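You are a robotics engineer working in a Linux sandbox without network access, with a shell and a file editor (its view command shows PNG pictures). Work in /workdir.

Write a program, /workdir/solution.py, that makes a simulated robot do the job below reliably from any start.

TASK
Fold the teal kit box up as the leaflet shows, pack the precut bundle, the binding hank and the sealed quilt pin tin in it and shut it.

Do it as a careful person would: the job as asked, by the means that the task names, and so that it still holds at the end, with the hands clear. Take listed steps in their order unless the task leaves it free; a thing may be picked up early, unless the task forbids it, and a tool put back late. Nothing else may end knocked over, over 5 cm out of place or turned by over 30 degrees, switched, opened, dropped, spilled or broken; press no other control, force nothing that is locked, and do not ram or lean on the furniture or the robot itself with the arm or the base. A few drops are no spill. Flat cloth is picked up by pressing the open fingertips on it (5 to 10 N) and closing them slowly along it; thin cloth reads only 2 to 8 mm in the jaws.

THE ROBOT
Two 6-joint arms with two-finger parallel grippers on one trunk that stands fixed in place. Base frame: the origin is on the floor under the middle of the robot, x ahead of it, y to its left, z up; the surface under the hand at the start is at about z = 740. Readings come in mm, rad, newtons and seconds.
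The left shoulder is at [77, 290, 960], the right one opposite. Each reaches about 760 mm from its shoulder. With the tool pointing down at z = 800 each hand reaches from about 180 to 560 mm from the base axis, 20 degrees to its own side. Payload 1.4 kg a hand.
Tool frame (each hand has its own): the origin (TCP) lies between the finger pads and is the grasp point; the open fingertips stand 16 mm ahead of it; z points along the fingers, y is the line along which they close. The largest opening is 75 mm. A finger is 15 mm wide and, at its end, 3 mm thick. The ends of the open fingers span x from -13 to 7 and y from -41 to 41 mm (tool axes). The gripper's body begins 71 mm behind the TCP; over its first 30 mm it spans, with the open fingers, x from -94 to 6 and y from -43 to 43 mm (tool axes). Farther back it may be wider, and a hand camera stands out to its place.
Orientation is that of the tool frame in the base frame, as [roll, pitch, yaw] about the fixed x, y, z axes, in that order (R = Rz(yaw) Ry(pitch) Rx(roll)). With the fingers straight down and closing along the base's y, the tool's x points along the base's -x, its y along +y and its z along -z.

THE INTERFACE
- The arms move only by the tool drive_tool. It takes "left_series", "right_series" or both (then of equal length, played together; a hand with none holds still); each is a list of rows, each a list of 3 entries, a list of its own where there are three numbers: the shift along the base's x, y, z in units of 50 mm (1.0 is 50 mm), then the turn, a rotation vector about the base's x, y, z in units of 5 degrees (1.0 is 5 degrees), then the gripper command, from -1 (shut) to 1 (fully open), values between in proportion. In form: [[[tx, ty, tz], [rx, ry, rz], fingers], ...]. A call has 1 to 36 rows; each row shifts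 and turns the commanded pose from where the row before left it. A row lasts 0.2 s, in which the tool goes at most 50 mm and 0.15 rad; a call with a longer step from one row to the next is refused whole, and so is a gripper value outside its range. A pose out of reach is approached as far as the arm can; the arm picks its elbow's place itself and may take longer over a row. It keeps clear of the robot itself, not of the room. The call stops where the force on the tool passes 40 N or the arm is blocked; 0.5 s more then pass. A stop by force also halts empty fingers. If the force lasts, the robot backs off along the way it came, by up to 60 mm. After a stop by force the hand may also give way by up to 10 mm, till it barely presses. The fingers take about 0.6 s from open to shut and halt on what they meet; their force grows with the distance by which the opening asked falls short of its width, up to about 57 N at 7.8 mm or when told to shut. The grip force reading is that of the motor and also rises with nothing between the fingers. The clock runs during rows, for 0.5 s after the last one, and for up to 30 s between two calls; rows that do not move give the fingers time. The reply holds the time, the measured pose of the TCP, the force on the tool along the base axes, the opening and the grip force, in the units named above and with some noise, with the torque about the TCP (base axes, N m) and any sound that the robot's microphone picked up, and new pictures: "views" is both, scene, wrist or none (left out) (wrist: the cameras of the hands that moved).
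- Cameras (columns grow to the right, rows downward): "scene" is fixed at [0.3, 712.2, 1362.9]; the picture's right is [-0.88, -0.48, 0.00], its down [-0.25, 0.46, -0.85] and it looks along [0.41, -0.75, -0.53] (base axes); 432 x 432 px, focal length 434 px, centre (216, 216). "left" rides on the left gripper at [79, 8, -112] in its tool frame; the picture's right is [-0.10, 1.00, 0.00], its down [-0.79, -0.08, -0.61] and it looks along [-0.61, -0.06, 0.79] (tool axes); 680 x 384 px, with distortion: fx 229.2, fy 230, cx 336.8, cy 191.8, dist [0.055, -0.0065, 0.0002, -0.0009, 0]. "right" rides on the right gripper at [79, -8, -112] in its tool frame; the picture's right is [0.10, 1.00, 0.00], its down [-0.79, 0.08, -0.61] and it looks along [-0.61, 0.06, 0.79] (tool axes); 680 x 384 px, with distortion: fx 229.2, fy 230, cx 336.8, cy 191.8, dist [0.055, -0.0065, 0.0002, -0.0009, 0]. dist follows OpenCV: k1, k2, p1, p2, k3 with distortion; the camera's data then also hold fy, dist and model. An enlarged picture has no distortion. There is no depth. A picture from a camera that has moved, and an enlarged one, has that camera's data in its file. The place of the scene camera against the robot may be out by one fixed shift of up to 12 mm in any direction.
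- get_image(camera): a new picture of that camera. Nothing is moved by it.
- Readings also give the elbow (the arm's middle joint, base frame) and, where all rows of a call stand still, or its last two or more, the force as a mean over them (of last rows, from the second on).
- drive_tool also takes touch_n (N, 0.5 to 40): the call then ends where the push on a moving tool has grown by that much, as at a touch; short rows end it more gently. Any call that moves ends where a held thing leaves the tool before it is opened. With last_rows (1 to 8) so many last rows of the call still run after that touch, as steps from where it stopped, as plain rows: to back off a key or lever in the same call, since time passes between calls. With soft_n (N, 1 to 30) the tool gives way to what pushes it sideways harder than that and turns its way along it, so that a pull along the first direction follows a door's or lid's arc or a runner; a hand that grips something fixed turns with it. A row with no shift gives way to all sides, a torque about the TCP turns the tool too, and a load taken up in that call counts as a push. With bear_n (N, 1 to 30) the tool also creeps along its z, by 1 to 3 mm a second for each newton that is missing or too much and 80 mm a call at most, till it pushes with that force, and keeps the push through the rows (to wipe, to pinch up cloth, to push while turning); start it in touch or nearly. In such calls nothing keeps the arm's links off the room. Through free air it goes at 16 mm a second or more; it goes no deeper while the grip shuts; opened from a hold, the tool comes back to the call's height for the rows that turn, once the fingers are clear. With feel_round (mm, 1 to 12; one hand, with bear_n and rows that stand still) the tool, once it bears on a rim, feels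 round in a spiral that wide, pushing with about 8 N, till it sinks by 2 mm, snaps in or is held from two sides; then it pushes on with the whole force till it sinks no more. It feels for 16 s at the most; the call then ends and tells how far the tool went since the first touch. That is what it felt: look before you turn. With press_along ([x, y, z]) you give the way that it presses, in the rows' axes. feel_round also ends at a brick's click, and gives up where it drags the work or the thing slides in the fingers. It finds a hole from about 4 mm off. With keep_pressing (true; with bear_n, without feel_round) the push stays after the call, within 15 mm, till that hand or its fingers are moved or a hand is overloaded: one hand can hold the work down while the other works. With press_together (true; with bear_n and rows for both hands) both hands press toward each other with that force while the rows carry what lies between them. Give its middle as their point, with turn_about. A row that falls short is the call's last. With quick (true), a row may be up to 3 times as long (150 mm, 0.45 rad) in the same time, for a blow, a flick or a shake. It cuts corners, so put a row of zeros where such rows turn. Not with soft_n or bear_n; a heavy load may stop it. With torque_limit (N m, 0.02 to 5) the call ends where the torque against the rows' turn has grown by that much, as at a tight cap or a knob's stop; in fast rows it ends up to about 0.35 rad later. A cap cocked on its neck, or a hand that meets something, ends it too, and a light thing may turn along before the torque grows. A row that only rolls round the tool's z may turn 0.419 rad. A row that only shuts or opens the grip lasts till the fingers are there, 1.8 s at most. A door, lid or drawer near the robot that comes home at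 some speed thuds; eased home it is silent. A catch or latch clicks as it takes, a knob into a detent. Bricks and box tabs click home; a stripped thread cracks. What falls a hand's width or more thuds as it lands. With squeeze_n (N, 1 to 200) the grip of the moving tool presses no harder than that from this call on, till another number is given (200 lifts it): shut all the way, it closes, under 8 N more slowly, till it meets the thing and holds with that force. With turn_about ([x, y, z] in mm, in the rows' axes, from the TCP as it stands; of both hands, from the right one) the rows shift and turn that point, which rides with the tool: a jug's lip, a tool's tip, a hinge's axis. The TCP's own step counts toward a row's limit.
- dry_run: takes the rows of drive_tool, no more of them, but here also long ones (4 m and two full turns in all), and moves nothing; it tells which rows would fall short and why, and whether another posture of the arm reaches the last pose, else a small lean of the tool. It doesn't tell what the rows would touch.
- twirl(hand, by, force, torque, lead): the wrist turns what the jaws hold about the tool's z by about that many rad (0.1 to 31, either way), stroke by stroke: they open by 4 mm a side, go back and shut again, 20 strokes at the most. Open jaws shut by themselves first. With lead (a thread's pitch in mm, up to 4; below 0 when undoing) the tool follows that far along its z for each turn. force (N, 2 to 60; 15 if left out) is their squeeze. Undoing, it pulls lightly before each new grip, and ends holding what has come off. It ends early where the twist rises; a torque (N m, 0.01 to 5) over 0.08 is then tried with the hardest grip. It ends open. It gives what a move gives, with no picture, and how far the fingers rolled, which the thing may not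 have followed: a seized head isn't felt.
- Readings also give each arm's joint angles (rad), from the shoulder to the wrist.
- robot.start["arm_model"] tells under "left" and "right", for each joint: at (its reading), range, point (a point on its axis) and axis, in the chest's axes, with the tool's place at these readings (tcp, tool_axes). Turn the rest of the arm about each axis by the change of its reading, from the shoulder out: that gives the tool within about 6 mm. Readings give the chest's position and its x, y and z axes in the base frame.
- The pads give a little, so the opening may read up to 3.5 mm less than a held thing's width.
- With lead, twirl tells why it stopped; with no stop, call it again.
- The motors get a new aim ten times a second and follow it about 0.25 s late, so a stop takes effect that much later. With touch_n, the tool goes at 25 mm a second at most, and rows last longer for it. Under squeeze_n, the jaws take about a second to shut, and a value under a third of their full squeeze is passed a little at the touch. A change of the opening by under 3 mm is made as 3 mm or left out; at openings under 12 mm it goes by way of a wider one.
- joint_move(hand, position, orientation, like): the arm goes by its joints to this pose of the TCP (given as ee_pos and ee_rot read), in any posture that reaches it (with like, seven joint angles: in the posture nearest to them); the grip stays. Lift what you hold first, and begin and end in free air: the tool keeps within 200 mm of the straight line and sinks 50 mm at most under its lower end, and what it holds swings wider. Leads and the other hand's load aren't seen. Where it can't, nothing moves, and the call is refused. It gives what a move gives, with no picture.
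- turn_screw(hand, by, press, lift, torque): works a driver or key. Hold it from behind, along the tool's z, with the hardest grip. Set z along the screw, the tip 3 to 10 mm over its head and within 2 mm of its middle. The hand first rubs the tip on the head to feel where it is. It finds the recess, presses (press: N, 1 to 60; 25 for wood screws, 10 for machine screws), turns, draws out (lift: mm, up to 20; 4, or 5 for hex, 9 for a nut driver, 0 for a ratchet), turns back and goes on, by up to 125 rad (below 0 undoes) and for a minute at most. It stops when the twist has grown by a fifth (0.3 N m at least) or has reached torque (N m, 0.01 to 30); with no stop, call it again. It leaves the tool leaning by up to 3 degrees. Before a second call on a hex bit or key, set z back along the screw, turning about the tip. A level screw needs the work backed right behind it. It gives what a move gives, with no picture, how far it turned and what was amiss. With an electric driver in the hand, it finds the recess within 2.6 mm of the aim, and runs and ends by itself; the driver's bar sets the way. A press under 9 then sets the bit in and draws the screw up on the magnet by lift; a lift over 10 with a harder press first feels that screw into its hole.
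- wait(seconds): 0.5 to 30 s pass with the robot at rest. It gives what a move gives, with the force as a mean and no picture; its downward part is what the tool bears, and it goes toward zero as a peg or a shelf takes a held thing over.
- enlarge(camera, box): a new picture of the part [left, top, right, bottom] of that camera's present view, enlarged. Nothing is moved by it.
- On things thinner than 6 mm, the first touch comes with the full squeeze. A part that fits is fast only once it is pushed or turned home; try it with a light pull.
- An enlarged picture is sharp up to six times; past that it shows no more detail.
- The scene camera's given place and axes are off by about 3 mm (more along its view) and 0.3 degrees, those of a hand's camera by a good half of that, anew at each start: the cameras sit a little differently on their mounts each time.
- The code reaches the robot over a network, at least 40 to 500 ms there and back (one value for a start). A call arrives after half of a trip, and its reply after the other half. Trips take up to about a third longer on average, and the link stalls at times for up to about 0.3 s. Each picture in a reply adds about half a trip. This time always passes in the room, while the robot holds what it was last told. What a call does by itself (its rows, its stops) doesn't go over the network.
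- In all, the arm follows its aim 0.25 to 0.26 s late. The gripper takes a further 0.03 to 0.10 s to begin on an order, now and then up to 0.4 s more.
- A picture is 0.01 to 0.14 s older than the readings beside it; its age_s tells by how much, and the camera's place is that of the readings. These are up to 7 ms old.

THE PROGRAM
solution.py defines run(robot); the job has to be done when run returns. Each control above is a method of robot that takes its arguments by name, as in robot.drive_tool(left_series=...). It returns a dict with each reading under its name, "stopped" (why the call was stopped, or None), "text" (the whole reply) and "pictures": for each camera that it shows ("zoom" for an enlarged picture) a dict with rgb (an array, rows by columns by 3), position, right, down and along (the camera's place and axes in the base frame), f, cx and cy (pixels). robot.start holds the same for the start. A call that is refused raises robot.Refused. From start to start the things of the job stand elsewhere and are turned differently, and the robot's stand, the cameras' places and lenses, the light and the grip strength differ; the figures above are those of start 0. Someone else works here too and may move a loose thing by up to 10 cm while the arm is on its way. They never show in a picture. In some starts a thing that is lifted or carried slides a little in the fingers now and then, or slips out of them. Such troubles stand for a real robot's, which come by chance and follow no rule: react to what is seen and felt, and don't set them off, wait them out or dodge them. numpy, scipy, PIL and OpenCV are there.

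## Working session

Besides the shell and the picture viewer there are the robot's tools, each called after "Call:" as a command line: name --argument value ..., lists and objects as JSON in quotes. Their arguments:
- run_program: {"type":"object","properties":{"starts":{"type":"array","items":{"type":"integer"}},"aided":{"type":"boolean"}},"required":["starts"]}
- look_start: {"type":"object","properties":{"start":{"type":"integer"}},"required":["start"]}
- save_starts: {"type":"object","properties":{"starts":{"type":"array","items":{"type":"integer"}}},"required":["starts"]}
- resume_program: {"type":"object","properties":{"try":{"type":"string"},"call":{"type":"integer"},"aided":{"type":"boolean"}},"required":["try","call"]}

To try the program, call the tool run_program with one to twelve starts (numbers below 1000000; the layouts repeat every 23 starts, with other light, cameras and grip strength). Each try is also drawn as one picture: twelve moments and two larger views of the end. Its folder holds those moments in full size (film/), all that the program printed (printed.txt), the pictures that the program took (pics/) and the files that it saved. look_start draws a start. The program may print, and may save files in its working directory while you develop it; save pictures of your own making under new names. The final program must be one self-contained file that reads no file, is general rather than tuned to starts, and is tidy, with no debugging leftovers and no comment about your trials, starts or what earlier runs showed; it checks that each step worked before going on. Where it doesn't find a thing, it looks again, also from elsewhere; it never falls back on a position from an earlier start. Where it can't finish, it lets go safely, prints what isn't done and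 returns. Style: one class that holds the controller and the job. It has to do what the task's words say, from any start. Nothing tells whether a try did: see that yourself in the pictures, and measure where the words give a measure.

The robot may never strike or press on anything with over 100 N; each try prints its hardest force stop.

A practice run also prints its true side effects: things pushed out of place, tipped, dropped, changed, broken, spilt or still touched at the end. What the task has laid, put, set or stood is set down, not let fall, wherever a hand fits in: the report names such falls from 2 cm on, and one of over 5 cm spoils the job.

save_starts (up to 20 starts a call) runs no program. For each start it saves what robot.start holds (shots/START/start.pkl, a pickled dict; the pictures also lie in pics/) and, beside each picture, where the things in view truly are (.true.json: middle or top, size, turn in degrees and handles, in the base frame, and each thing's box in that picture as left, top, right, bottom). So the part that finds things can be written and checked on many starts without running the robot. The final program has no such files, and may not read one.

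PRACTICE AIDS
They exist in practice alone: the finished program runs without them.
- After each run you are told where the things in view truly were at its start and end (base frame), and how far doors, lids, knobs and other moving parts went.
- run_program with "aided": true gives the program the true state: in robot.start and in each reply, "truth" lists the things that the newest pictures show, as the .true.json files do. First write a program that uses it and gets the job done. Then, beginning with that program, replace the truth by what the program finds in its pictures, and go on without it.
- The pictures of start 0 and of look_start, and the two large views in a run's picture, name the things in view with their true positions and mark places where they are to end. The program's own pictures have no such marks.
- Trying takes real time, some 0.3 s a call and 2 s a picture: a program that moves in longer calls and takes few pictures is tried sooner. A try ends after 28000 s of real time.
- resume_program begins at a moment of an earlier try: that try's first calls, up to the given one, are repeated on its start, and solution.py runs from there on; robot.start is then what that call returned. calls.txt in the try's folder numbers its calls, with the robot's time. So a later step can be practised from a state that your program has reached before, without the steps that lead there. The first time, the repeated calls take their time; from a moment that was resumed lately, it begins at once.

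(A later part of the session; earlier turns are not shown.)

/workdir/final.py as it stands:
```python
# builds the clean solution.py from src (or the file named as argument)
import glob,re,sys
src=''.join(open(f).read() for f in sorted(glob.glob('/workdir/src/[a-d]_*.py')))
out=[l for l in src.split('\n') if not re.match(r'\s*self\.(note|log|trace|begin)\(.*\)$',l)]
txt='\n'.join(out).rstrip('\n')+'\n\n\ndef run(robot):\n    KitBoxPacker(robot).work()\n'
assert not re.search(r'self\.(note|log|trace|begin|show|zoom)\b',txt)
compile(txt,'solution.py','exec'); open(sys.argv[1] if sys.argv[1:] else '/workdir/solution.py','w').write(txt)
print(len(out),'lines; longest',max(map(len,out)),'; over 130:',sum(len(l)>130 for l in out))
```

```bash
cd /workdir && python3 final.py && cp -r src src_089 && rm -rf src_089pre && python3 -c "
import ast;ast.parse(open('solution.py').read())" && tail -25 solution.py
```

```text
1764 lines; longest 130 ; over 130: 0
            with suppress(Setback):
                self.look('left', 'right', box=widen * vec(15, 15, 8), doubts={name: 9 for name in PANELS if name != 'base'})
                return True
        return False

    def work(self):
        """Does the first step that is still open, again and again; after a setback it lets go and looks anew."""
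        while (task := next(self.steps(), None)) and self.tries[task[0]] < MOST_TRIES:
            step, action = task
            self.tries[step] += 1
            self.attempt = self.tries[step]
            try:
                action()
            except Setback as setback:
                print(f'While trying to {step}: {setback}.')
                self.let_go()
                if self.table_edge and not self.find_box():
                    break
        self.let_go()
        undone = [step for step, _ in self.steps()]
        print(f"Not done: {', '.join(undone)}." if undone else 'The box is folded, packed and shut.')


def run(robot):
    KitBoxPacker(robot).work()
```

Call:
run_program --starts '[23,24,25,26,27,32,33,35,36,37,39,40]' --aided false

```text
start 23: the program ran to its end; ended at 1521 s after 724 calls; force stops 0; side effects: none; picture: runs/089_start23/film.png
truly, at the start (base frame, mm): teal kit box middle [469.0, -41.0, 741.0], turned -78.0 degrees; precut bundle middle [696.0, -241.0, 749.0], turned 114.0 degrees; teal kit box inside top [473.0, -40.0, 743.0], turned -78.0 degrees; binding hank middle [536.0, 334.0, 748.0], turned -50.0 degrees; sealed quilt pin tin middle [349.0, -256.0, 748.0], turned 41.0 degrees; teal kit box left front ear middle [358.0, 59.0, 741.0], turned to -0.0 degrees (shut 90.0, open 0.0); teal kit box right front ear middle [409.0, -178.0, 741.0], turned to -0.0 degrees (shut 90.0, open 0.0); teal kit box left wall top middle [435.0, 115.0, 741.0], turned to 0.0 degrees (shut 90.0, open 0.0); teal kit box left inner wall middle [428.0, 146.0, 741.0], turned to 0.0 degrees (shut 90.0, open 0.0); teal kit box left outer wall middle [442.0, 84.0, 741.0], turned to -0.0 degrees (shut 90.0,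 open 0.0); teal kit box front wall middle [383.0, -59.0, 741.0], turned to 0.0 degrees (shut 90.0, open 0.0); teal kit box right outer wall middle [495.0, -166.0, 741.0], turned to -0.0 degrees (shut 90.0, open 0.0); teal kit box right wall top middle [502.0, -197.0, 741.0], turned to 0.0 degrees (shut 90.0, open 0.0); teal kit box right inner wall middle [509.0, -228.0, 741.0], turned to 0.0 degrees (shut 90.0, open 0.0); teal kit box left back ear middle [528.0, 96.0, 741.0], turned to 0.0 degrees (shut 90.0, open 0.0); teal kit box right back ear middle [579.0, -141.0, 741.0], turned to 0.0 degrees (shut 90.0, open 0.0)
truly, at the end (base frame, mm): teal kit box left wall top middle [408.0, 115.0, 800.0], turned to 87.9 degrees (shut 90.0, open 0.0); teal kit box left outer wall middle [408.0, 118.0, 771.0], turned to 89.5 degrees (shut 90.0, open 0.0); teal kit box left inner wall middle [409.0, 111.0, 771.0], turned to 91.4 degrees (shut 90.0, open 0.0); teal kit box left lid wing middle [409.0, 105.0, 776.0], turned to 93.8 degrees (shut 90.0, open 0.0); teal kit box right wall top middle [423.0, -75.0, 800.0], turned to 87.8 degrees (shut 90.0, open 0.0); teal kit box right outer wall middle [423.0, -79.0, 771.0], turned to 89.5 degrees (shut 90.0, open 0.0); teal kit box right inner wall middle [422.0, -71.0, 771.0], turned to 91.5 degrees (shut 90.0, open 0.0); teal kit box lid middle [416.0, 20.0, 797.0], turned to 91.5 degrees (shut 90.0, open 0.0); teal kit box front wall middle [356.0, 15.0, 770.0], turned to 89.3 degrees (shut 90.0, open 0.0); teal kit box tuck flap middle [359.0, 15.0, 769.0], turned to 88.0 degrees (shut 90.0, open 0.0); teal kit box back wall middle [474.0, 24.0, 771.0], turned to 90.8 degrees (shut 90.0, open 0.0); folded t-shirt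 middle [480.0, -595.0, 771.0], turned -89.0 degrees; folded t-shirt middle [483.0, -591.0, 750.0], turned -91.0 degrees
truly, parts that move: teal kit box left front ear turns from 90 (shut) to 0 (open) degrees: -0 at the start, -44.7 to 160.6 on the way, 89.5 at the end; teal kit box right front ear turns from 90 (shut) to 0 (open) degrees: -0 at the start, -44.7 to 161.6 on the way, 89.5 at the end; teal kit box left wall top turns from 90 (shut) to 0 (open) degrees: 0 at the start, 0 to 99.5 on the way, 87.9 at the end; teal kit box left inner wall turns from 90 (shut) to 0 (open) degrees: 0 at the start, 0 to 108.9 on the way, 91.4 at the end; teal kit box left outer wall turns from 90 (shut) to 0 (open) degrees: -0 at the start, -1.2 to 90.5 on the way, 89.5 at the end; teal kit box front wall turns from 90 (shut) to 0 (open) degrees: 0 at the start, -1.4 to 151.4 on the way, 89.3 at the end; teal kit box right outer wall turns from 90 (shut) to 0 (open) degrees: -0 at the start, -0 to 90.5 on the way, 89.5 at the end; teal kit box right wall top turns from 90 (shut) to 0 (open) degrees: 0 at the start, 0 to 89 on the way, 87.8 at the end
The box is folded, packed and shut.

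start 24: the program ran to its end; ended at 1457 s after 691 calls; force stops 0; side effects: none; picture: runs/089_start24/film.png
truly, at the start (base frame, mm): teal kit box middle [333.0, -12.0, 741.0], turned -104.0 degrees; precut bundle middle [353.0, -318.0, 749.0], turned 8.0 degrees; teal kit box inside top [337.0, -13.0, 743.0], turned -104.0 degrees; binding hank middle [355.0, 470.0, 748.0], turned 179.0 degrees; sealed quilt pin tin middle [505.0, -233.0, 748.0], turned 179.0 degrees; teal kit box left outer wall middle [363.0, 112.0, 741.0], turned to -0.0 degrees (shut 90.0, open 0.0); teal kit box left front ear middle [277.0, 126.0, 741.0], turned to -0.0 degrees (shut 90.0, open 0.0); teal kit box left wall top middle [370.0, 143.0, 741.0], turned to 0.0 degrees (shut 90.0, open 0.0); teal kit box left inner wall middle [378.0, 174.0, 741.0], turned to 0.0 degrees (shut 90.0, open 0.0); teal kit box front wall middle [248.0, 8.0, 741.0], turned to 0.0 degrees (shut 90.0, open 0.0); teal kit box left back ear middle [446.0, 85.0, 741.0], turned to 0.0 degrees (shut 90.0, open 0.0); teal kit box back wall middle [419.0, -33.0, 741.0], turned to -0.0 degrees (shut 90.0, open 0.0); folded t-shirt middle [380.0, -545.0, 771.0], turned -89.0 degrees; folded t-shirt middle [383.0, -540.0, 750.0], turned -91.0 degrees; teal kit box left lid wing middle [529.0, 52.0, 741.0], turned to 0.0 degrees (shut 90.0, open 0.0); teal kit box right front ear middle [220.0, -109.0, 741.0], turned to -0.0 degrees (shut 90.0, open 0.0)
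truly, at the end (base frame, mm): teal kit box left wall top middle [402.0, 115.0, 800.0], turned to 87.8 degrees (shut 90.0, open 0.0); teal kit box left outer wall middle [402.0, 119.0, 771.0], turned to 89.5 degrees (shut 90.0, open 0.0); teal kit box left inner wall middle [402.0, 112.0, 771.0], turned to 91.5 degrees (shut 90.0, open 0.0); teal kit box left lid wing middle [403.0, 106.0, 776.0], turned to 93.5 degrees (shut 90.0, open 0.0); teal kit box right wall top middle [419.0, -74.0, 800.0], turned to 87.7 degrees (shut 90.0, open 0.0); folded t-shirt middle [380.0, -545.0, 771.0], turned -89.0 degrees; teal kit box right outer wall middle [419.0, -78.0, 771.0], turned to 89.5 degrees (shut 90.0, open 0.0); teal kit box right inner wall middle [419.0, -71.0, 771.0], turned to 91.6 degrees (shut 90.0, open 0.0); folded t-shirt middle [383.0, -540.0, 750.0], turned -91.0 degrees; teal kit box lid middle [411.0, 21.0, 797.0], turned to 91.4 degrees (shut 90.0, open 0.0); teal kit box front wall middle [351.0, 15.0, 770.0], turned to 89.3 degrees (shut 90.0, open 0.0); teal kit box tuck flap middle [354.0, 15.0, 769.0], turned to 88.2 degrees (shut 90.0, open 0.0); teal kit box back wall middle [469.0, 26.0, 771.0], turned to 91.0 degrees (shut 90.0, open 0.0)
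truly, parts that move: teal kit box left outer wall turns from 90 (shut) to 0 (open) degrees: -0 at the start, -2.6 to 90.5 on the way, 89.5 at the end; teal kit box left front ear turns from 90 (shut) to 0 (open) degrees: -0 at the start, -25.6 to 160.6 on the way, 89.5 at the end; teal kit box left wall top turns from 90 (shut) to 0 (open) degrees: 0 at the start, -0.1 to 99.7 on the way, 87.8 at the end; teal kit box left inner wall turns from 90 (shut) to 0 (open) degrees: 0 at the start, 0 to 109.6 on the way, 91.5 at the end; teal kit box front wall turns from 90 (shut) to 0 (open) degrees: 0 at the start, -2.8 to 146.1 on the way, 89.3 at the end; teal kit box left back ear turns from 90 (shut) to 0 (open) degrees: 0 at the start, -78.9 to 172 on the way, 89.5 at the end; teal kit box back wall turns from 90 (shut) to 0 (open) degrees: -0 at the start, -1.7 to 161.5 on the way, 91 at the end; teal kit box left lid wing turns from 90 (shut) to 0 (open) degrees: 0 at the start, 0 to 172 on the way, 93.5 at the end
The box is folded, packed and shut.

start 25: the program ran to its end; ended at 1425 s after 714 calls; force stops 0; side effects: none; picture: runs/089_start25/film.png
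truly, at the start (base frame, mm): teal kit box middle [470.0, -6.0, 741.0], turned 171.0 degrees; precut bundle middle [428.0, -388.0, 749.0], turned -169.0 degrees; teal kit box inside top [470.0, -10.0, 743.0], turned 171.0 degrees; binding hank middle [381.0, 271.0, 748.0], turned 124.0 degrees; sealed quilt pin tin middle [564.0, -302.0, 748.0], turned -106.0 degrees; teal kit box right lid wing middle [336.0, -163.0, 741.0], turned to 0.0 degrees (shut 90.0, open 0.0); teal kit box tuck flap middle [430.0, -260.0, 741.0], turned to -0.0 degrees (shut 90.0, open 0.0); teal kit box lid middle [443.0, -179.0, 741.0], turned to -0.0 degrees (shut 90.0, open 0.0); teal kit box right back ear middle [337.0, -73.0, 741.0], turned to 0.0 degrees (shut 90.0, open 0.0); teal kit box right inner wall middle [281.0, 24.0, 741.0], turned to 0.0 degrees (shut 90.0, open 0.0); teal kit box right wall top middle [312.0, 19.0, 741.0], turned to 0.0 degrees (shut 90.0, open 0.0); teal kit box back wall middle [456.0, -94.0, 741.0], turned to -0.0 degrees (shut 90.0, open 0.0); teal kit box right front ear middle [364.0, 98.0, 741.0], turned to -0.0 degrees (shut 90.0, open 0.0); teal kit box right outer wall middle [344.0, 14.0, 741.0], turned to -0.0 degrees (shut 90.0, open 0.0); teal kit box left lid wing middle [550.0, -197.0, 741.0], turned to 0.0 degrees (shut 90.0, open 0.0); teal kit box left back ear middle [576.0, -111.0, 741.0], turned to 0.0 degrees (shut 90.0, open 0.0)
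truly, at the end (base frame, mm): teal kit box left wall top middle [415.0, 113.0, 800.0], turned to 87.5 degrees (shut 90.0, open 0.0); teal kit box left outer wall middle [415.0, 116.0, 771.0], turned to 89.5 degrees (shut 90.0, open 0.0); teal kit box left inner wall middle [415.0, 109.0, 771.0], turned to 91.8 degrees (shut 90.0, open 0.0); teal kit box left lid wing middle [416.0, 103.0, 776.0], turned to 93.3 degrees (shut 90.0, open 0.0); teal kit box right wall top middle [429.0, -77.0, 800.0], turned to 87.6 degrees (shut 90.0, open 0.0); teal kit box right outer wall middle [429.0, -81.0, 771.0], turned to 89.5 degrees (shut 90.0, open 0.0); teal kit box right inner wall middle [429.0, -74.0, 771.0], turned to 91.7 degrees (shut 90.0, open 0.0); teal kit box lid middle [423.0, 18.0, 797.0], turned to 91.5 degrees (shut 90.0, open 0.0); teal kit box front wall middle [363.0, 13.0, 770.0], turned to 89.3 degrees (shut 90.0, open 0.0); teal kit box tuck flap middle [366.0, 14.0, 769.0], turned to 88.0 degrees (shut 90.0, open 0.0); teal kit box back wall middle [480.0, 22.0, 771.0], turned to 90.8 degrees (shut 90.0, open 0.0); folded t-shirt middle [380.0, -645.0, 771.0], turned -89.0 degrees; folded t-shirt middle [383.0, -641.0, 750.0], turned -91.0 degrees
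truly, parts that move: teal kit box right lid wing turns from 90 (shut) to 0 (open) degrees: 0 at the start, -11.3 to 172 on the way, 92.6 at the end; teal kit box tuck flap turns from 90 (shut) to 0 (open) degrees: -0 at the start, -7.4 to 120.4 on the way, 88 at the end; teal kit box lid turns from 90 (shut) to 0 (open) degrees: -0 at the start, -50.2 to 91.5 on the way, 91.5 at the end; teal kit box right back ear turns from 90 (shut) to 0 (open) degrees: 0 at the start, -41 to 172 on the way, 89.5 at the end; teal kit box right inner wall turns from 90 (shut) to 0 (open) degrees: 0 at the start, -0.2 to 109.1 on the way, 91.7 at the end; teal kit box right wall top turns from 90 (shut) to 0 (open) degrees: 0 at the start, -0.4 to 98.8 on the way, 87.6 at the end; teal kit box back wall turns from 90 (shut) to 0 (open) degrees: -0 at the start, -1.3 to 161.2 on the way, 90.8 at the end; teal kit box right front ear turns from 90 (shut) to 0 (open) degrees: -0 at the start, -35.4 to 161.5 on the way, 89.5 at the end
The box is folded, packed and shut.

start 26: the program ran to its end; ended at 1508 s after 698 calls; force stops 1, the hardest at 62 N; side effects: none; picture: runs/089_start26/film.png
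truly, at the start (base frame, mm): teal kit box middle [492.0, -56.0, 741.0], turned -29.0 degrees; precut bundle middle [455.0, -296.0, 749.0], turned -27.0 degrees; teal kit box inside top [494.0, -52.0, 743.0], turned -29.0 degrees; binding hank middle [398.0, 295.0, 748.0], turned 54.0 degrees; sealed quilt pin tin middle [573.0, -385.0, 748.0], turned 86.0 degrees; teal kit box left inner wall middle [324.0, 37.0, 741.0], turned to -0.0 degrees (shut 90.0, open 0.0); teal kit box left wall top middle [352.0, 21.0, 741.0], turned to -0.0 degrees (shut 90.0, open 0.0); teal kit box left outer wall middle [380.0, 6.0, 741.0], turned to -0.0 degrees (shut 90.0, open 0.0); teal kit box front wall middle [450.0, -132.0, 741.0], turned to 0.0 degrees (shut 90.0, open 0.0); teal kit box left front ear middle [344.0, -73.0, 741.0], turned to -0.0 degrees (shut 90.0, open 0.0); teal kit box left back ear middle [428.0, 79.0, 741.0], turned to 0.0 degrees (shut 90.0, open 0.0); teal kit box right front ear middle [557.0, -190.0, 741.0], turned to -0.0 degrees (shut 90.0, open 0.0); teal kit box left lid wing middle [482.0, 151.0, 741.0], turned to 0.0 degrees (shut 90.0, open 0.0); teal kit box right outer wall middle [604.0, -117.0, 741.0], turned to -0.0 degrees (shut 90.0, open 0.0); teal kit box back wall middle [535.0, 22.0, 741.0], turned to -0.0 degrees (shut 90.0, open 0.0); teal kit box right wall top middle [632.0, -133.0, 741.0], turned to 0.0 degrees (shut 90.0, open 0.0)
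truly, at the end (base frame, mm): teal kit box left wall top middle [412.0, 113.0, 800.0], turned to 88.4 degrees (shut 90.0, open 0.0); teal kit box left outer wall middle [411.0, 117.0, 771.0], turned to 89.5 degrees (shut 90.0, open 0.0); teal kit box left inner wall middle [412.0, 110.0, 771.0], turned to 90.9 degrees (shut 90.0, open 0.0); teal kit box left lid wing middle [413.0, 104.0, 776.0], turned to 94.1 degrees (shut 90.0, open 0.0); teal kit box right wall top middle [433.0, -76.0, 800.0], turned to 87.3 degrees (shut 90.0, open 0.0); teal kit box right outer wall middle [433.0, -79.0, 771.0], turned to 89.5 degrees (shut 90.0, open 0.0); teal kit box right inner wall middle [432.0, -72.0, 771.0], turned to 92.0 degrees (shut 90.0, open 0.0); teal kit box lid middle [423.0, 19.0, 797.0], turned to 91.5 degrees (shut 90.0, open 0.0); teal kit box front wall middle [363.0, 12.0, 770.0], turned to 89.5 degrees (shut 90.0, open 0.0); teal kit box tuck flap middle [366.0, 13.0, 769.0], turned to 88.0 degrees (shut 90.0, open 0.0); teal kit box back wall middle [481.0, 25.0, 771.0], turned to 90.8 degrees (shut 90.0, open 0.0)
truly, parts that move: teal kit box left inner wall turns from 90 (shut) to 0 (open) degrees: -0 at the start, -0 to 109.7 on the way, 90.9 at the end; teal kit box left wall top turns from 90 (shut) to 0 (open) degrees: -0 at the start, -0 to 98.5 on the way, 88.4 at the end; teal kit box left outer wall turns from 90 (shut) to 0 (open) degrees: -0 at the start, -1.3 to 90.5 on the way, 89.5 at the end; teal kit box front wall turns from 90 (shut) to 0 (open) degrees: 0 at the start, -2.2 to 147.4 on the way, 89.5 at the end; teal kit box left front ear turns from 90 (shut) to 0 (open) degrees: -0 at the start, -28.6 to 161.7 on the way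, 89.5 at the end; teal kit box left back ear turns from 90 (shut) to 0 (open) degrees: 0 at the start, -75.2 to 171.6 on the way, 89.5 at the end; teal kit box right front ear turns from 90 (shut) to 0 (open) degrees: -0 at the start, -28.6 to 162.6 on the way, 89.5 at the end; teal kit box left lid wing turns from 90 (shut) to 0 (open) degrees: 0 at the start, -1.2 to 172 on the way, 94.1 at the end
The box is folded, packed and shut.

start 27: the program ran to its end; ended at 1394 s after 686 calls; force stops 0; side effects: none; picture: runs/089_start27/film.png
truly, at the start (base frame, mm): teal kit box middle [378.0, -37.0, 741.0], turned -101.0 degrees; precut bundle middle [504.0, -330.0, 749.0], turned -103.0 degrees; teal kit box inside top [382.0, -37.0, 743.0], turned -101.0 degrees; binding hank middle [532.0, 245.0, 748.0], turned 167.0 degrees; sealed quilt pin tin middle [341.0, -346.0, 748.0], turned 68.0 degrees; teal kit box left front ear middle [316.0, 99.0, 741.0], turned to -0.0 degrees (shut 90.0, open 0.0); teal kit box right inner wall middle [342.0, -225.0, 741.0], turned to 0.0 degrees (shut 90.0, open 0.0); teal kit box right wall top middle [348.0, -194.0, 741.0], turned to 0.0 degrees (shut 90.0, open 0.0); teal kit box front wall middle [292.0, -20.0, 741.0], turned to 0.0 degrees (shut 90.0, open 0.0); teal kit box right outer wall middle [354.0, -162.0, 741.0], turned to -0.0 degrees (shut 90.0, open 0.0); teal kit box right front ear middle [270.0, -139.0, 741.0], turned to -0.0 degrees (shut 90.0, open 0.0); teal kit box left outer wall middle [403.0, 89.0, 741.0], turned to -0.0 degrees (shut 90.0, open 0.0); teal kit box left wall top middle [409.0, 120.0, 741.0], turned to 0.0 degrees (shut 90.0, open 0.0); teal kit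 box right back ear middle [440.0, -172.0, 741.0], turned to 0.0 degrees (shut 90.0, open 0.0); teal kit box left inner wall middle [415.0, 152.0, 741.0], turned to 0.0 degrees (shut 90.0, open 0.0); teal kit box left back ear middle [487.0, 66.0, 741.0], turned to 0.0 degrees (shut 90.0, open 0.0)
truly, at the end (base frame, mm): teal kit box left wall top middle [410.0, 113.0, 800.0], turned to 88.4 degrees (shut 90.0, open 0.0); teal kit box left outer wall middle [410.0, 117.0, 771.0], turned to 89.5 degrees (shut 90.0, open 0.0); teal kit box left inner wall middle [410.0, 110.0, 771.0], turned to 90.9 degrees (shut 90.0, open 0.0); teal kit box left lid wing middle [411.0, 104.0, 776.0], turned to 92.9 degrees (shut 90.0, open 0.0); teal kit box right wall top middle [423.0, -77.0, 800.0], turned to 87.2 degrees (shut 90.0, open 0.0); teal kit box right outer wall middle [424.0, -80.0, 771.0], turned to 89.5 degrees (shut 90.0, open 0.0); teal kit box right inner wall middle [423.0, -73.0, 771.0], turned to 92.1 degrees (shut 90.0, open 0.0); teal kit box lid middle [417.0, 18.0, 797.0], turned to 91.5 degrees (shut 90.0, open 0.0); teal kit box front wall middle [358.0, 14.0, 770.0], turned to 89.5 degrees (shut 90.0, open 0.0); teal kit box tuck flap middle [361.0, 14.0, 769.0], turned to 88.0 degrees (shut 90.0, open 0.0); teal kit box back wall middle [475.0, 22.0, 771.0], turned to 90.8 degrees (shut 90.0, open 0.0); folded t-shirt middle [380.0, -645.0, 771.0], turned -89.0 degrees; folded t-shirt middle [383.0, -641.0, 750.0], turned -91.0 degrees
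truly, parts that move: teal kit box left front ear turns from 90 (shut) to 0 (open) degrees: -0 at the start, -31 to 162.2 on the way, 89.5 at the end; teal kit box right inner wall turns from 90 (shut) to 0 (open) degrees: 0 at the start, 0 to 109.3 on the way, 92.1 at the end; teal kit box right wall top turns from 90 (shut) to 0 (open) degrees: 0 at the start, 0 to 98.8 on the way, 87.2 at the end; teal kit box front wall turns from 90 (shut) to 0 (open) degrees: 0 at the start, -2.5 to 148 on the way, 89.5 at the end; teal kit box right outer wall turns from 90 (shut) to 0 (open) degrees: -0 at the start, -1.4 to 90.5 on the way, 89.5 at the end; teal kit box right front ear turns from 90 (shut) to 0 (open) degrees: -0 at the start, -31 to 162.4 on the way, 89.5 at the end; teal kit box left outer wall turns from 90 (shut) to 0 (open) degrees: -0 at the start, -1.7 to 90.5 on the way, 89.5 at the end; teal kit box left wall top turns from 90 (shut) to 0 (open) degrees: 0 at the start, 0 to 99.3 on the way, 88.4 at the end
The box is folded, packed and shut.

start 32: the program ran to its end; ended at 1324 s after 673 calls; force stops 0; side effects: none; picture: runs/089_start32/film.png
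truly, at the start (base frame, mm): teal kit box middle [433.0, 20.0, 741.0], turned -77.0 degrees; precut bundle middle [584.0, -229.0, 749.0], turned 41.0 degrees; teal kit box inside top [437.0, 21.0, 743.0], turned -77.0 degrees; binding hank middle [368.0, 390.0, 748.0], turned 42.0 degrees; sealed quilt pin tin middle [329.0, -186.0, 748.0], turned -178.0 degrees; teal kit box right front ear middle [377.0, -118.0, 741.0], turned to -0.0 degrees (shut 90.0, open 0.0); teal kit box left front ear middle [320.0, 117.0, 741.0], turned to -0.0 degrees (shut 90.0, open 0.0); teal kit box front wall middle [347.0, -1.0, 741.0], turned to 0.0 degrees (shut 90.0, open 0.0); teal kit box left inner wall middle [388.0, 206.0, 741.0], turned to 0.0 degrees (shut 90.0, open 0.0); teal kit box left wall top middle [396.0, 175.0, 741.0], turned to 0.0 degrees (shut 90.0, open 0.0); teal kit box left outer wall middle [403.0, 144.0, 741.0], turned to -0.0 degrees (shut 90.0, open 0.0); teal kit box right outer wall middle [462.0, -104.0, 741.0], turned to -0.0 degrees (shut 90.0, open 0.0); teal kit box right wall top middle [470.0, -136.0, 741.0], turned to 0.0 degrees (shut 90.0, open 0.0); teal kit box right inner wall middle [477.0, -167.0, 741.0], turned to 0.0 degrees (shut 90.0, open 0.0); teal kit box left back ear middle [489.0, 158.0, 741.0], turned to 0.0 degrees (shut 90.0, open 0.0); teal kit box right back ear middle [545.0, -78.0, 741.0], turned to 0.0 degrees (shut 90.0, open 0.0)
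truly, at the end (base frame, mm): teal kit box left wall top middle [396.0, 110.0, 800.0], turned to 87.6 degrees (shut 90.0, open 0.0); teal kit box left outer wall middle [396.0, 114.0, 771.0], turned to 89.5 degrees (shut 90.0, open 0.0); teal kit box left inner wall middle [396.0, 106.0, 771.0], turned to 91.7 degrees (shut 90.0, open 0.0); teal kit box left lid wing middle [397.0, 101.0, 776.0], turned to 93.5 degrees (shut 90.0, open 0.0); teal kit box right wall top middle [411.0, -80.0, 800.0], turned to 87.2 degrees (shut 90.0, open 0.0); teal kit box right outer wall middle [412.0, -83.0, 771.0], turned to 89.5 degrees (shut 90.0, open 0.0); teal kit box right inner wall middle [411.0, -76.0, 771.0], turned to 92.1 degrees (shut 90.0, open 0.0); folded t-shirt middle [430.0, -545.0, 771.0], turned -89.0 degrees; folded t-shirt middle [433.0, -540.0, 750.0], turned -91.0 degrees; teal kit box lid middle [404.0, 15.0, 797.0], turned to 91.5 degrees (shut 90.0, open 0.0); teal kit box front wall middle [345.0, 11.0, 770.0], turned to 89.3 degrees (shut 90.0, open 0.0); teal kit box tuck flap middle [348.0, 11.0, 769.0], turned to 88.0 degrees (shut 90.0, open 0.0); teal kit box back wall middle [462.0, 20.0, 771.0], turned to 90.8 degrees (shut 90.0, open 0.0)
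truly, parts that move: teal kit box right front ear turns from 90 (shut) to 0 (open) degrees: -0 at the start, -33.2 to 161.5 on the way, 89.5 at the end; teal kit box left front ear turns from 90 (shut) to 0 (open) degrees: -0 at the start, -33.2 to 162.9 on the way, 89.5 at the end; teal kit box front wall turns from 90 (shut) to 0 (open) degrees: 0 at the start, -2.3 to 148.6 on the way, 89.3 at the end; teal kit box left inner wall turns from 90 (shut) to 0 (open) degrees: 0 at the start, 0 to 109.1 on the way, 91.7 at the end; teal kit box left wall top turns from 90 (shut) to 0 (open) degrees: 0 at the start, 0 to 99.6 on the way, 87.6 at the end; teal kit box left outer wall turns from 90 (shut) to 0 (open) degrees: -0 at the start, -1.7 to 90.5 on the way, 89.5 at the end; teal kit box right outer wall turns from 90 (shut) to 0 (open) degrees: -0 at the start, -0.3 to 90.5 on the way, 89.5 at the end; teal kit box right wall top turns from 90 (shut) to 0 (open) degrees: 0 at the start, 0 to 91 on the way, 87.2 at the end
The box is folded, packed and shut.

start 33: the program ran to its end; ended at 1351 s after 681 calls; force stops 0; side effects: none; picture: runs/089_start33/film.png
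truly, at the start (base frame, mm): teal kit box middle [395.0, -17.0, 741.0], turned -10.0 degrees; precut bundle middle [414.0, -349.0, 749.0], turned -56.0 degrees; teal kit box inside top [396.0, -13.0, 743.0], turned -10.0 degrees; binding hank middle [334.0, 365.0, 748.0], turned 35.0 degrees; sealed quilt pin tin middle [596.0, -189.0, 748.0], turned 88.0 degrees; teal kit box left back ear middle [292.0, 90.0, 741.0], turned to 0.0 degrees (shut 90.0, open 0.0); teal kit box left front ear middle [261.0, -80.0, 741.0], turned to -0.0 degrees (shut 90.0, open 0.0); teal kit box front wall middle [379.0, -103.0, 741.0], turned to 0.0 degrees (shut 90.0, open 0.0); teal kit box back wall middle [411.0, 70.0, 741.0], turned to -0.0 degrees (shut 90.0, open 0.0); teal kit box left lid wing middle [320.0, 175.0, 741.0], turned to 0.0 degrees (shut 90.0, open 0.0); teal kit box left outer wall middle [270.0, 6.0, 741.0], turned to -0.0 degrees (shut 90.0, open 0.0); teal kit box left wall top middle [238.0, 12.0, 741.0], turned to -0.0 degrees (shut 90.0, open 0.0); teal kit box lid middle [426.0, 155.0, 741.0], turned to -0.0 degrees (shut 90.0, open 0.0); teal kit box left inner wall middle [207.0, 18.0, 741.0], turned to -0.0 degrees (shut 90.0, open 0.0); teal kit box tuck flap middle [441.0, 236.0, 741.0], turned to -0.0 degrees (shut 90.0, open 0.0); teal kit box right front ear middle [499.0, -124.0, 741.0], turned to -0.0 degrees (shut 90.0, open 0.0)
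truly, at the end (base frame, mm): teal kit box left wall top middle [415.0, 113.0, 800.0], turned to 88.3 degrees (shut 90.0, open 0.0); teal kit box left outer wall middle [415.0, 117.0, 771.0], turned to 89.5 degrees (shut 90.0, open 0.0); teal kit box left inner wall middle [416.0, 109.0, 771.0], turned to 91.0 degrees (shut 90.0, open 0.0); teal kit box left lid wing middle [417.0, 104.0, 776.0], turned to 92.9 degrees (shut 90.0, open 0.0); teal kit box right wall top middle [433.0, -76.0, 800.0], turned to 87.7 degrees (shut 90.0, open 0.0); folded t-shirt middle [380.0, -545.0, 771.0], turned -89.0 degrees; teal kit box right outer wall middle [433.0, -80.0, 771.0], turned to 89.5 degrees (shut 90.0, open 0.0); teal kit box right inner wall middle [433.0, -73.0, 771.0], turned to 91.6 degrees (shut 90.0, open 0.0); folded t-shirt middle [383.0, -541.0, 750.0], turned -91.0 degrees; teal kit box lid middle [425.0, 19.0, 797.0], turned to 91.5 degrees (shut 90.0, open 0.0); teal kit box front wall middle [365.0, 13.0, 770.0], turned to 89.3 degrees (shut 90.0, open 0.0); teal kit box tuck flap middle [368.0, 13.0, 769.0], turned to 88.0 degrees (shut 90.0, open 0.0); teal kit box back wall middle [483.0, 24.0, 771.0], turned to 90.8 degrees (shut 90.0, open 0.0)
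truly, parts that move: teal kit box left back ear turns from 90 (shut) to 0 (open) degrees: 0 at the start, -78.9 to 172 on the way, 89.5 at the end; teal kit box left front ear turns from 90 (shut) to 0 (open) degrees: -0 at the start, -28.6 to 162.4 on the way, 89.5 at the end; teal kit box front wall turns from 90 (shut) to 0 (open) degrees: 0 at the start, -2.1 to 147.3 on the way, 89.3 at the end; teal kit box back wall turns from 90 (shut) to 0 (open) degrees: -0 at the start, -0.4 to 161.4 on the way, 90.8 at the end; teal kit box left lid wing turns from 90 (shut) to 0 (open) degrees: 0 at the start, -1.2 to 172 on the way, 92.9 at the end; teal kit box left outer wall turns from 90 (shut) to 0 (open) degrees: -0 at the start, -8.1 to 90.5 on the way, 89.5 at the end; teal kit box left wall top turns from 90 (shut) to 0 (open) degrees: -0 at the start, -1.2 to 99.5 on the way, 88.3 at the end; teal kit box lid turns from 90 (shut) to 0 (open) degrees: -0 at the start, -51.6 to 91.5 on the way, 91.5 at the end
The box is folded, packed and shut.

start 35: the program ran to its end; ended at 1319 s after 686 calls; force stops 0; side effects: none; picture: runs/089_start35/film.png
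truly, at the start (base frame, mm): teal kit box middle [442.0, -182.0, 741.0], turned -71.0 degrees; precut bundle middle [381.0, -439.0, 749.0], turned 145.0 degrees; teal kit box inside top [446.0, -180.0, 743.0], turned -71.0 degrees; binding hank middle [445.0, 306.0, 748.0], turned -136.0 degrees; sealed quilt pin tin middle [665.0, -326.0, 748.0], turned -14.0 degrees; teal kit box front wall middle [359.0, -211.0, 741.0], turned to 0.0 degrees (shut 90.0, open 0.0); teal kit box left inner wall middle [378.0, -1.0, 741.0], turned to 0.0 degrees (shut 90.0, open 0.0); teal kit box left front ear middle [320.0, -96.0, 741.0], turned to -0.0 degrees (shut 90.0, open 0.0); teal kit box left wall top middle [389.0, -31.0, 741.0], turned to 0.0 degrees (shut 90.0, open 0.0); teal kit box right front ear middle [400.0, -325.0, 741.0], turned to -0.0 degrees (shut 90.0, open 0.0); teal kit box left outer wall middle [400.0, -61.0, 741.0], turned to -0.0 degrees (shut 90.0, open 0.0); teal kit box right outer wall middle [484.0, -302.0, 741.0], turned to -0.0 degrees (shut 90.0, open 0.0); teal kit box right wall top middle [495.0, -332.0, 741.0], turned to 0.0 degrees (shut 90.0, open 0.0); teal kit box left back ear middle [483.0, -39.0, 741.0], turned to 0.0 degrees (shut 90.0, open 0.0); teal kit box right inner wall middle [506.0, -362.0, 741.0], turned to 0.0 degrees (shut 90.0, open 0.0); teal kit box back wall middle [525.0, -152.0, 741.0], turned to -0.0 degrees (shut 90.0, open 0.0)
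truly, at the end (base frame, mm): teal kit box left wall top middle [412.0, 126.0, 800.0], turned to 88.1 degrees (shut 90.0, open 0.0); teal kit box left outer wall middle [412.0, 129.0, 771.0], turned to 89.5 degrees (shut 90.0, open 0.0); teal kit box left inner wall middle [412.0, 122.0, 771.0], turned to 91.2 degrees (shut 90.0, open 0.0); teal kit box left lid wing middle [413.0, 117.0, 776.0], turned to 92.9 degrees (shut 90.0, open 0.0); teal kit box right wall top middle [429.0, -64.0, 800.0], turned to 87.8 degrees (shut 90.0, open 0.0); teal kit box right outer wall middle [429.0, -67.0, 771.0], turned to 89.5 degrees (shut 90.0, open 0.0); teal kit box right inner wall middle [429.0, -60.0, 771.0], turned to 91.5 degrees (shut 90.0, open 0.0); teal kit box lid middle [421.0, 31.0, 797.0], turned to 91.4 degrees (shut 90.0, open 0.0); teal kit box front wall middle [361.0, 26.0, 770.0], turned to 89.3 degrees (shut 90.0, open 0.0); teal kit box tuck flap middle [364.0, 26.0, 769.0], turned to 88.1 degrees (shut 90.0, open 0.0); teal kit box back wall middle [479.0, 37.0, 771.0], turned to 90.9 degrees (shut 90.0, open 0.0); folded t-shirt middle [430.0, -645.0, 771.0], turned -89.0 degrees; folded t-shirt middle [433.0, -641.0, 750.0], turned -91.0 degrees
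truly, parts that move: teal kit box front wall turns from 90 (shut) to 0 (open) degrees: 0 at the start, -3.7 to 148.5 on the way, 89.3 at the end; teal kit box left inner wall turns from 90 (shut) to 0 (open) degrees: 0 at the start, -0.8 to 109.4 on the way, 91.2 at the end; teal kit box left front ear turns from 90 (shut) to 0 (open) degrees: -0 at the start, -33.2 to 161.7 on the way, 89.5 at the end; teal kit box left wall top turns from 90 (shut) to 0 (open) degrees: 0 at the start, -1.1 to 99.1 on the way, 88.1 at the end; teal kit box right front ear turns from 90 (shut) to 0 (open) degrees: -0 at the start, -33.2 to 161.7 on the way, 89.5 at the end; teal kit box left outer wall turns from 90 (shut) to 0 (open) degrees: -0 at the start, -1.9 to 90.5 on the way, 89.5 at the end; teal kit box right outer wall turns from 90 (shut) to 0 (open) degrees: -0 at the start, -0 to 90.5 on the way, 89.5 at the end; teal kit box right wall top turns from 90 (shut) to 0 (open) degrees: 0 at the start, 0 to 91.2 on the way, 87.8 at the end
While trying to pack the precut bundle: the precut bundle is no longer where it was.
The box is folded, packed and shut.

start 36: the program ran to its end; ended at 1465 s after 737 calls; force stops 0; side effects: none; picture: runs/089_start36/film.png
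truly, at the start (base frame, mm): teal kit box middle [494.0, 54.0, 741.0], turned -36.0 degrees; precut bundle middle [598.0, -247.0, 749.0], turned -160.0 degrees; teal kit box inside top [497.0, 57.0, 743.0], turned -36.0 degrees; binding hank middle [461.0, 381.0, 748.0], turned 121.0 degrees; sealed quilt pin tin middle [472.0, -220.0, 748.0], turned -107.0 degrees; teal kit box left inner wall middle [340.0, 168.0, 741.0], turned to 0.0 degrees (shut 90.0, open 0.0); teal kit box left wall top middle [365.0, 149.0, 741.0], turned to 0.0 degrees (shut 90.0, open 0.0); teal kit box left outer wall middle [391.0, 130.0, 741.0], turned to -0.0 degrees (shut 90.0, open 0.0); teal kit box left back ear middle [448.0, 196.0, 741.0], turned to 0.0 degrees (shut 90.0, open 0.0); folded t-shirt middle [480.0, -495.0, 771.0], turned -89.0 degrees; teal kit box left front ear middle [345.0, 56.0, 741.0], turned to -0.0 degrees (shut 90.0, open 0.0); folded t-shirt middle [483.0, -491.0, 750.0], turned -91.0 degrees; teal kit box left lid wing middle [511.0, 260.0, 741.0], turned to 0.0 degrees (shut 90.0, open 0.0); teal kit box back wall middle [546.0, 125.0, 741.0], turned to -0.0 degrees (shut 90.0, open 0.0); teal kit box front wall middle [442.0, -17.0, 741.0], turned to 0.0 degrees (shut 90.0, open 0.0); teal kit box lid middle [597.0, 195.0, 741.0], turned to -0.0 degrees (shut 90.0, open 0.0)
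truly, at the end (base frame, mm): teal kit box left wall top middle [401.0, 113.0, 800.0], turned to 88.0 degrees (shut 90.0, open 0.0); teal kit box left outer wall middle [401.0, 116.0, 771.0], turned to 89.5 degrees (shut 90.0, open 0.0); teal kit box left inner wall middle [402.0, 109.0, 771.0], turned to 91.3 degrees (shut 90.0, open 0.0); teal kit box left lid wing middle [402.0, 104.0, 776.0], turned to 91.3 degrees (shut 90.0, open 0.0); teal kit box right wall top middle [416.0, -77.0, 800.0], turned to 87.2 degrees (shut 90.0, open 0.0); teal kit box right outer wall middle [416.0, -80.0, 771.0], turned to 89.5 degrees (shut 90.0, open 0.0); folded t-shirt middle [480.0, -495.0, 771.0], turned -89.0 degrees; teal kit box right inner wall middle [415.0, -73.0, 771.0], turned to 92.1 degrees (shut 90.0, open 0.0); folded t-shirt middle [483.0, -491.0, 750.0], turned -91.0 degrees; teal kit box lid middle [409.0, 18.0, 797.0], turned to 91.5 degrees (shut 90.0, open 0.0); teal kit box front wall middle [349.0, 14.0, 770.0], turned to 89.3 degrees (shut 90.0, open 0.0); teal kit box tuck flap middle [352.0, 14.0, 769.0], turned to 88.0 degrees (shut 90.0, open 0.0); teal kit box back wall middle [467.0, 23.0, 771.0], turned to 90.8 degrees (shut 90.0, open 0.0)
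truly, parts that move: teal kit box left inner wall turns from 90 (shut) to 0 (open) degrees: 0 at the start, 0 to 109.2 on the way, 91.3 at the end; teal kit box left wall top turns from 90 (shut) to 0 (open) degrees: 0 at the start, 0 to 99.6 on the way, 88 at the end; teal kit box left outer wall turns from 90 (shut) to 0 (open) degrees: -0 at the start, -1.5 to 90.5 on the way, 89.5 at the end; teal kit box left back ear turns from 90 (shut) to 0 (open) degrees: 0 at the start, -70.7 to 171.9 on the way, 89.5 at the end; teal kit box left front ear turns from 90 (shut) to 0 (open) degrees: -0 at the start, -28.3 to 163.7 on the way, 89.5 at the end; teal kit box left lid wing turns from 90 (shut) to 0 (open) degrees: 0 at the start, 0 to 172 on the way, 91.3 at the end; teal kit box back wall turns from 90 (shut) to 0 (open) degrees: -0 at the start, -0.3 to 160.2 on the way, 90.8 at the end; teal kit box front wall turns from 90 (shut) to 0 (open) degrees: 0 at the start, -1.9 to 147.4 on the way, 89.3 at the end
The box is folded, packed and shut.

start 37: the program ran to its end; ended at 1327 s after 733 calls; force stops 0; side effects: none; picture: runs/089_start37/film.png
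truly, at the start (base frame, mm): teal kit box middle [500.0, 75.0, 741.0], turned 89.0 degrees; precut bundle middle [365.0, -276.0, 749.0], turned 124.0 degrees; teal kit box inside top [496.0, 75.0, 743.0], turned 89.0 degrees; binding hank middle [410.0, 415.0, 748.0], turned -68.0 degrees; sealed quilt pin tin middle [606.0, -156.0, 748.0], turned 17.0 degrees; teal kit box lid middle [326.0, 80.0, 741.0], turned to -0.0 degrees (shut 90.0, open 0.0); teal kit box right lid wing middle [327.0, 188.0, 741.0], turned to 0.0 degrees (shut 90.0, open 0.0); teal kit box tuck flap middle [243.0, 82.0, 741.0], turned to -0.0 degrees (shut 90.0, open 0.0); teal kit box back wall middle [412.0, 77.0, 741.0], turned to -0.0 degrees (shut 90.0, open 0.0); teal kit box right back ear middle [416.0, 198.0, 741.0], turned to 0.0 degrees (shut 90.0, open 0.0); teal kit box left lid wing middle [322.0, -29.0, 741.0], turned to 0.0 degrees (shut 90.0, open 0.0); teal kit box left back ear middle [410.0, -44.0, 741.0], turned to 0.0 degrees (shut 90.0, open 0.0); teal kit box right outer wall middle [503.0, 203.0, 741.0], turned to -0.0 degrees (shut 90.0, open 0.0); teal kit box left inner wall middle [495.0, -116.0, 741.0], turned to 0.0 degrees (shut 90.0, open 0.0); teal kit box left wall top middle [496.0, -85.0, 741.0], turned to 0.0 degrees (shut 90.0, open 0.0); teal kit box right wall top middle [504.0, 235.0, 741.0], turned to 0.0 degrees (shut 90.0, open 0.0)
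truly, at the end (base frame, mm): teal kit box left wall top middle [409.0, 102.0, 800.0], turned to 87.9 degrees (shut 90.0, open 0.0); teal kit box left outer wall middle [408.0, 105.0, 771.0], turned to 89.5 degrees (shut 90.0, open 0.0); teal kit box left inner wall middle [409.0, 98.0, 771.0], turned to 91.4 degrees (shut 90.0, open 0.0); teal kit box left lid wing middle [410.0, 93.0, 776.0], turned to 91.5 degrees (shut 90.0, open 0.0); teal kit box right wall top middle [422.0, -88.0, 800.0], turned to 87.9 degrees (shut 90.0, open 0.0); teal kit box right outer wall middle [422.0, -91.0, 771.0], turned to 89.5 degrees (shut 90.0, open 0.0); teal kit box right inner wall middle [422.0, -84.0, 771.0], turned to 91.4 degrees (shut 90.0, open 0.0); folded t-shirt middle [430.0, -545.0, 771.0], turned -89.0 degrees; folded t-shirt middle [433.0, -541.0, 750.0], turned -91.0 degrees; teal kit box lid middle [416.0, 7.0, 797.0], turned to 91.5 degrees (shut 90.0, open 0.0); teal kit box front wall middle [356.0, 3.0, 770.0], turned to 89.3 degrees (shut 90.0, open 0.0); teal kit box tuck flap middle [359.0, 3.0, 769.0], turned to 88.1 degrees (shut 90.0, open 0.0); teal kit box back wall middle [474.0, 11.0, 771.0], turned to 90.9 degrees (shut 90.0, open 0.0)
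truly, parts that move: teal kit box lid turns from 90 (shut) to 0 (open) degrees: -0 at the start, -47.2 to 91.5 on the way, 91.5 at the end; teal kit box right lid wing turns from 90 (shut) to 0 (open) degrees: 0 at the start, -7 to 172 on the way, 92.1 at the end; teal kit box tuck flap turns from 90 (shut) to 0 (open) degrees: -0 at the start, -9.4 to 118.7 on the way, 88.1 at the end; teal kit box back wall turns from 90 (shut) to 0 (open) degrees: -0 at the start, -1.2 to 160.7 on the way, 90.9 at the end; teal kit box right back ear turns from 90 (shut) to 0 (open) degrees: 0 at the start, -38.9 to 172 on the way, 89.5 at the end; teal kit box left lid wing turns from 90 (shut) to 0 (open) degrees: 0 at the start, 0 to 172 on the way, 91.5 at the end; teal kit box left back ear turns from 90 (shut) to 0 (open) degrees: 0 at the start, -74.7 to 172 on the way, 89.5 at the end; teal kit box right outer wall turns from 90 (shut) to 0 (open) degrees: -0 at the start, -0.6 to 90.5 on the way, 89.5 at the end
While trying to pack the pin tin: the pin tin is no longer where it was.
The box is folded, packed and shut.

start 39: the program ran to its end; ended at 1353 s after 644 calls; force stops 0; side effects: none; picture: runs/089_start39/film.png
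truly, at the start (base frame, mm): teal kit box middle [426.0, -43.0, 741.0], turned -122.0 degrees; precut bundle middle [462.0, -337.0, 749.0], turned -164.0 degrees; teal kit box inside top [429.0, -45.0, 743.0], turned -122.0 degrees; binding hank middle [414.0, 366.0, 748.0], turned 138.0 degrees; sealed quilt pin tin middle [647.0, -335.0, 748.0], turned -80.0 degrees; teal kit box right inner wall middle [325.0, -206.0, 741.0], turned to 0.0 degrees (shut 90.0, open 0.0); teal kit box right wall top middle [342.0, -179.0, 741.0], turned to 0.0 degrees (shut 90.0, open 0.0); teal kit box right outer wall middle [359.0, -151.0, 741.0], turned to -0.0 degrees (shut 90.0, open 0.0); teal kit box front wall middle [351.0, 3.0, 741.0], turned to 0.0 degrees (shut 90.0, open 0.0); teal kit box right back ear middle [436.0, -191.0, 741.0], turned to 0.0 degrees (shut 90.0, open 0.0); teal kit box right front ear middle [288.0, -100.0, 741.0], turned to -0.0 degrees (shut 90.0, open 0.0); teal kit box left front ear middle [416.0, 106.0, 741.0], turned to -0.0 degrees (shut 90.0, open 0.0); teal kit box right lid wing middle [518.0, -228.0, 741.0], turned to 0.0 degrees (shut 90.0, open 0.0); teal kit box left outer wall middle [493.0, 65.0, 741.0], turned to -0.0 degrees (shut 90.0, open 0.0); teal kit box back wall middle [501.0, -89.0, 741.0], turned to -0.0 degrees (shut 90.0, open 0.0); teal kit box left wall top middle [510.0, 93.0, 741.0], turned to 0.0 degrees (shut 90.0, open 0.0)
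truly, at the end (base frame, mm): teal kit box left wall top middle [409.0, 121.0, 800.0], turned to 88.1 degrees (shut 90.0, open 0.0); teal kit box left outer wall middle [409.0, 124.0, 771.0], turned to 89.5 degrees (shut 90.0, open 0.0); teal kit box left inner wall middle [409.0, 117.0, 771.0], turned to 91.2 degrees (shut 90.0, open 0.0); teal kit box left lid wing middle [410.0, 112.0, 776.0], turned to 92.5 degrees (shut 90.0, open 0.0); teal kit box right wall top middle [424.0, -69.0, 800.0], turned to 88.0 degrees (shut 90.0, open 0.0); teal kit box right outer wall middle [424.0, -72.0, 771.0], turned to 89.5 degrees (shut 90.0, open 0.0); teal kit box right inner wall middle [424.0, -65.0, 771.0], turned to 91.3 degrees (shut 90.0, open 0.0); teal kit box lid middle [417.0, 26.0, 797.0], turned to 91.5 degrees (shut 90.0, open 0.0); teal kit box front wall middle [357.0, 21.0, 770.0], turned to 89.3 degrees (shut 90.0, open 0.0); teal kit box tuck flap middle [360.0, 22.0, 769.0], turned to 88.0 degrees (shut 90.0, open 0.0); folded t-shirt middle [430.0, -595.0, 771.0], turned -89.0 degrees; teal kit box back wall middle [475.0, 31.0, 771.0], turned to 90.8 degrees (shut 90.0, open 0.0); folded t-shirt middle [433.0, -591.0, 750.0], turned -91.0 degrees
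truly, parts that move: teal kit box right inner wall turns from 90 (shut) to 0 (open) degrees: 0 at the start, 0 to 109.2 on the way, 91.3 at the end; teal kit box right wall top turns from 90 (shut) to 0 (open) degrees: 0 at the start, 0 to 99 on the way, 88 at the end; teal kit box right outer wall turns from 90 (shut) to 0 (open) degrees: -0 at the start, -0.3 to 90.5 on the way, 89.5 at the end; teal kit box front wall turns from 90 (shut) to 0 (open) degrees: 0 at the start, -2.2 to 148.1 on the way, 89.3 at the end; teal kit box right back ear turns from 90 (shut) to 0 (open) degrees: 0 at the start, -40.4 to 172 on the way, 89.5 at the end; teal kit box right front ear turns from 90 (shut) to 0 (open) degrees: -0 at the start, -30.6 to 162.2 on the way, 89.5 at the end; teal kit box left front ear turns from 90 (shut) to 0 (open) degrees: -0 at the start, -30.6 to 161.9 on the way, 89.5 at the end; teal kit box right lid wing turns from 90 (shut) to 0 (open) degrees: 0 at the start, -2.1 to 172 on the way, 94.1 at the end
The box is folded, packed and shut.

start 40: the program ran to its end; ended at 1324 s after 708 calls; force stops 0; side effects: none; picture: runs/089_start40/film.png
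truly, at the start (base frame, mm): teal kit box middle [351.0, 81.0, 741.0], turned -112.0 degrees; precut bundle middle [540.0, -211.0, 749.0], turned -17.0 degrees; teal kit box inside top [354.0, 79.0, 743.0], turned -112.0 degrees; binding hank middle [369.0, 431.0, 748.0], turned 140.0 degrees; sealed quilt pin tin middle [334.0, -304.0, 748.0], turned -49.0 degrees; teal kit box front wall middle [269.0, 113.0, 741.0], turned to 0.0 degrees (shut 90.0, open 0.0); teal kit box left front ear middle [315.0, 225.0, 741.0], turned to -0.0 degrees (shut 90.0, open 0.0); teal kit box left outer wall middle [398.0, 199.0, 741.0], turned to -0.0 degrees (shut 90.0, open 0.0); teal kit box back wall middle [433.0, 48.0, 741.0], turned to -0.0 degrees (shut 90.0, open 0.0); teal kit box right front ear middle [225.0, 0.0, 741.0], turned to -0.0 degrees (shut 90.0, open 0.0); teal kit box left wall top middle [410.0, 229.0, 741.0], turned to 0.0 degrees (shut 90.0, open 0.0); teal kit box right outer wall middle [303.0, -38.0, 741.0], turned to -0.0 degrees (shut 90.0, open 0.0); teal kit box right inner wall middle [280.0, -97.0, 741.0], turned to 0.0 degrees (shut 90.0, open 0.0); teal kit box right wall top middle [292.0, -68.0, 741.0], turned to 0.0 degrees (shut 90.0, open 0.0); teal kit box left back ear middle [476.0, 161.0, 741.0], turned to 0.0 degrees (shut 90.0, open 0.0); teal kit box left inner wall middle [421.0, 259.0, 741.0], turned to 0.0 degrees (shut 90.0, open 0.0)
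truly, at the end (base frame, mm): teal kit box left wall top middle [412.0, 133.0, 800.0], turned to 87.9 degrees (shut 90.0, open 0.0); teal kit box left outer wall middle [412.0, 137.0, 771.0], turned to 89.5 degrees (shut 90.0, open 0.0); teal kit box left lid wing middle [414.0, 124.0, 776.0], turned to 92.8 degrees (shut 90.0, open 0.0); folded t-shirt middle [380.0, -495.0, 771.0], turned -89.0 degrees; folded t-shirt middle [383.0, -490.0, 750.0], turned -91.0 degrees; teal kit box right wall top middle [428.0, -56.0, 800.0], turned to 88.4 degrees (shut 90.0, open 0.0); teal kit box right outer wall middle [428.0, -60.0, 771.0], turned to 89.5 degrees (shut 90.0, open 0.0); teal kit box right inner wall middle [427.0, -53.0, 771.0], turned to 90.8 degrees (shut 90.0, open 0.0); teal kit box lid middle [421.0, 39.0, 797.0], turned to 91.5 degrees (shut 90.0, open 0.0); teal kit box front wall middle [361.0, 34.0, 770.0], turned to 89.3 degrees (shut 90.0, open 0.0); teal kit box tuck flap middle [364.0, 34.0, 769.0], turned to 88.0 degrees (shut 90.0, open 0.0); teal kit box back wall middle [478.0, 43.0, 771.0], turned to 90.8 degrees (shut 90.0, open 0.0)
truly, parts that move: teal kit box front wall turns from 90 (shut) to 0 (open) degrees: 0 at the start, -3.2 to 148.5 on the way, 89.3 at the end; teal kit box left front ear turns from 90 (shut) to 0 (open) degrees: -0 at the start, -32.5 to 160.6 on the way, 89.5 at the end; teal kit box left outer wall turns from 90 (shut) to 0 (open) degrees: -0 at the start, -4.4 to 90.4 on the way, 89.5 at the end; teal kit box back wall turns from 90 (shut) to 0 (open) degrees: -0 at the start, -1.8 to 161.5 on the way, 90.8 at the end; teal kit box right front ear turns from 90 (shut) to 0 (open) degrees: -0 at the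 start, -32.5 to 162 on the way, 89.5 at the end; teal kit box left wall top turns from 90 (shut) to 0 (open) degrees: 0 at the start, 0 to 99.6 on the way, 87.9 at the end; teal kit box right outer wall turns from 90 (shut) to 0 (open) degrees: -0 at the start, -0 to 90.5 on the way, 89.5 at the end; teal kit box right inner wall turns from 90 (shut) to 0 (open) degrees: 0 at the start, 0 to 109.1 on the way, 90.8 at the end
While trying to pack the precut bundle: the precut bundle is no longer where it was.
While trying to pack the precut bundle: the precut bundle is not between the fingers.
The box is folded, packed and shut.
```

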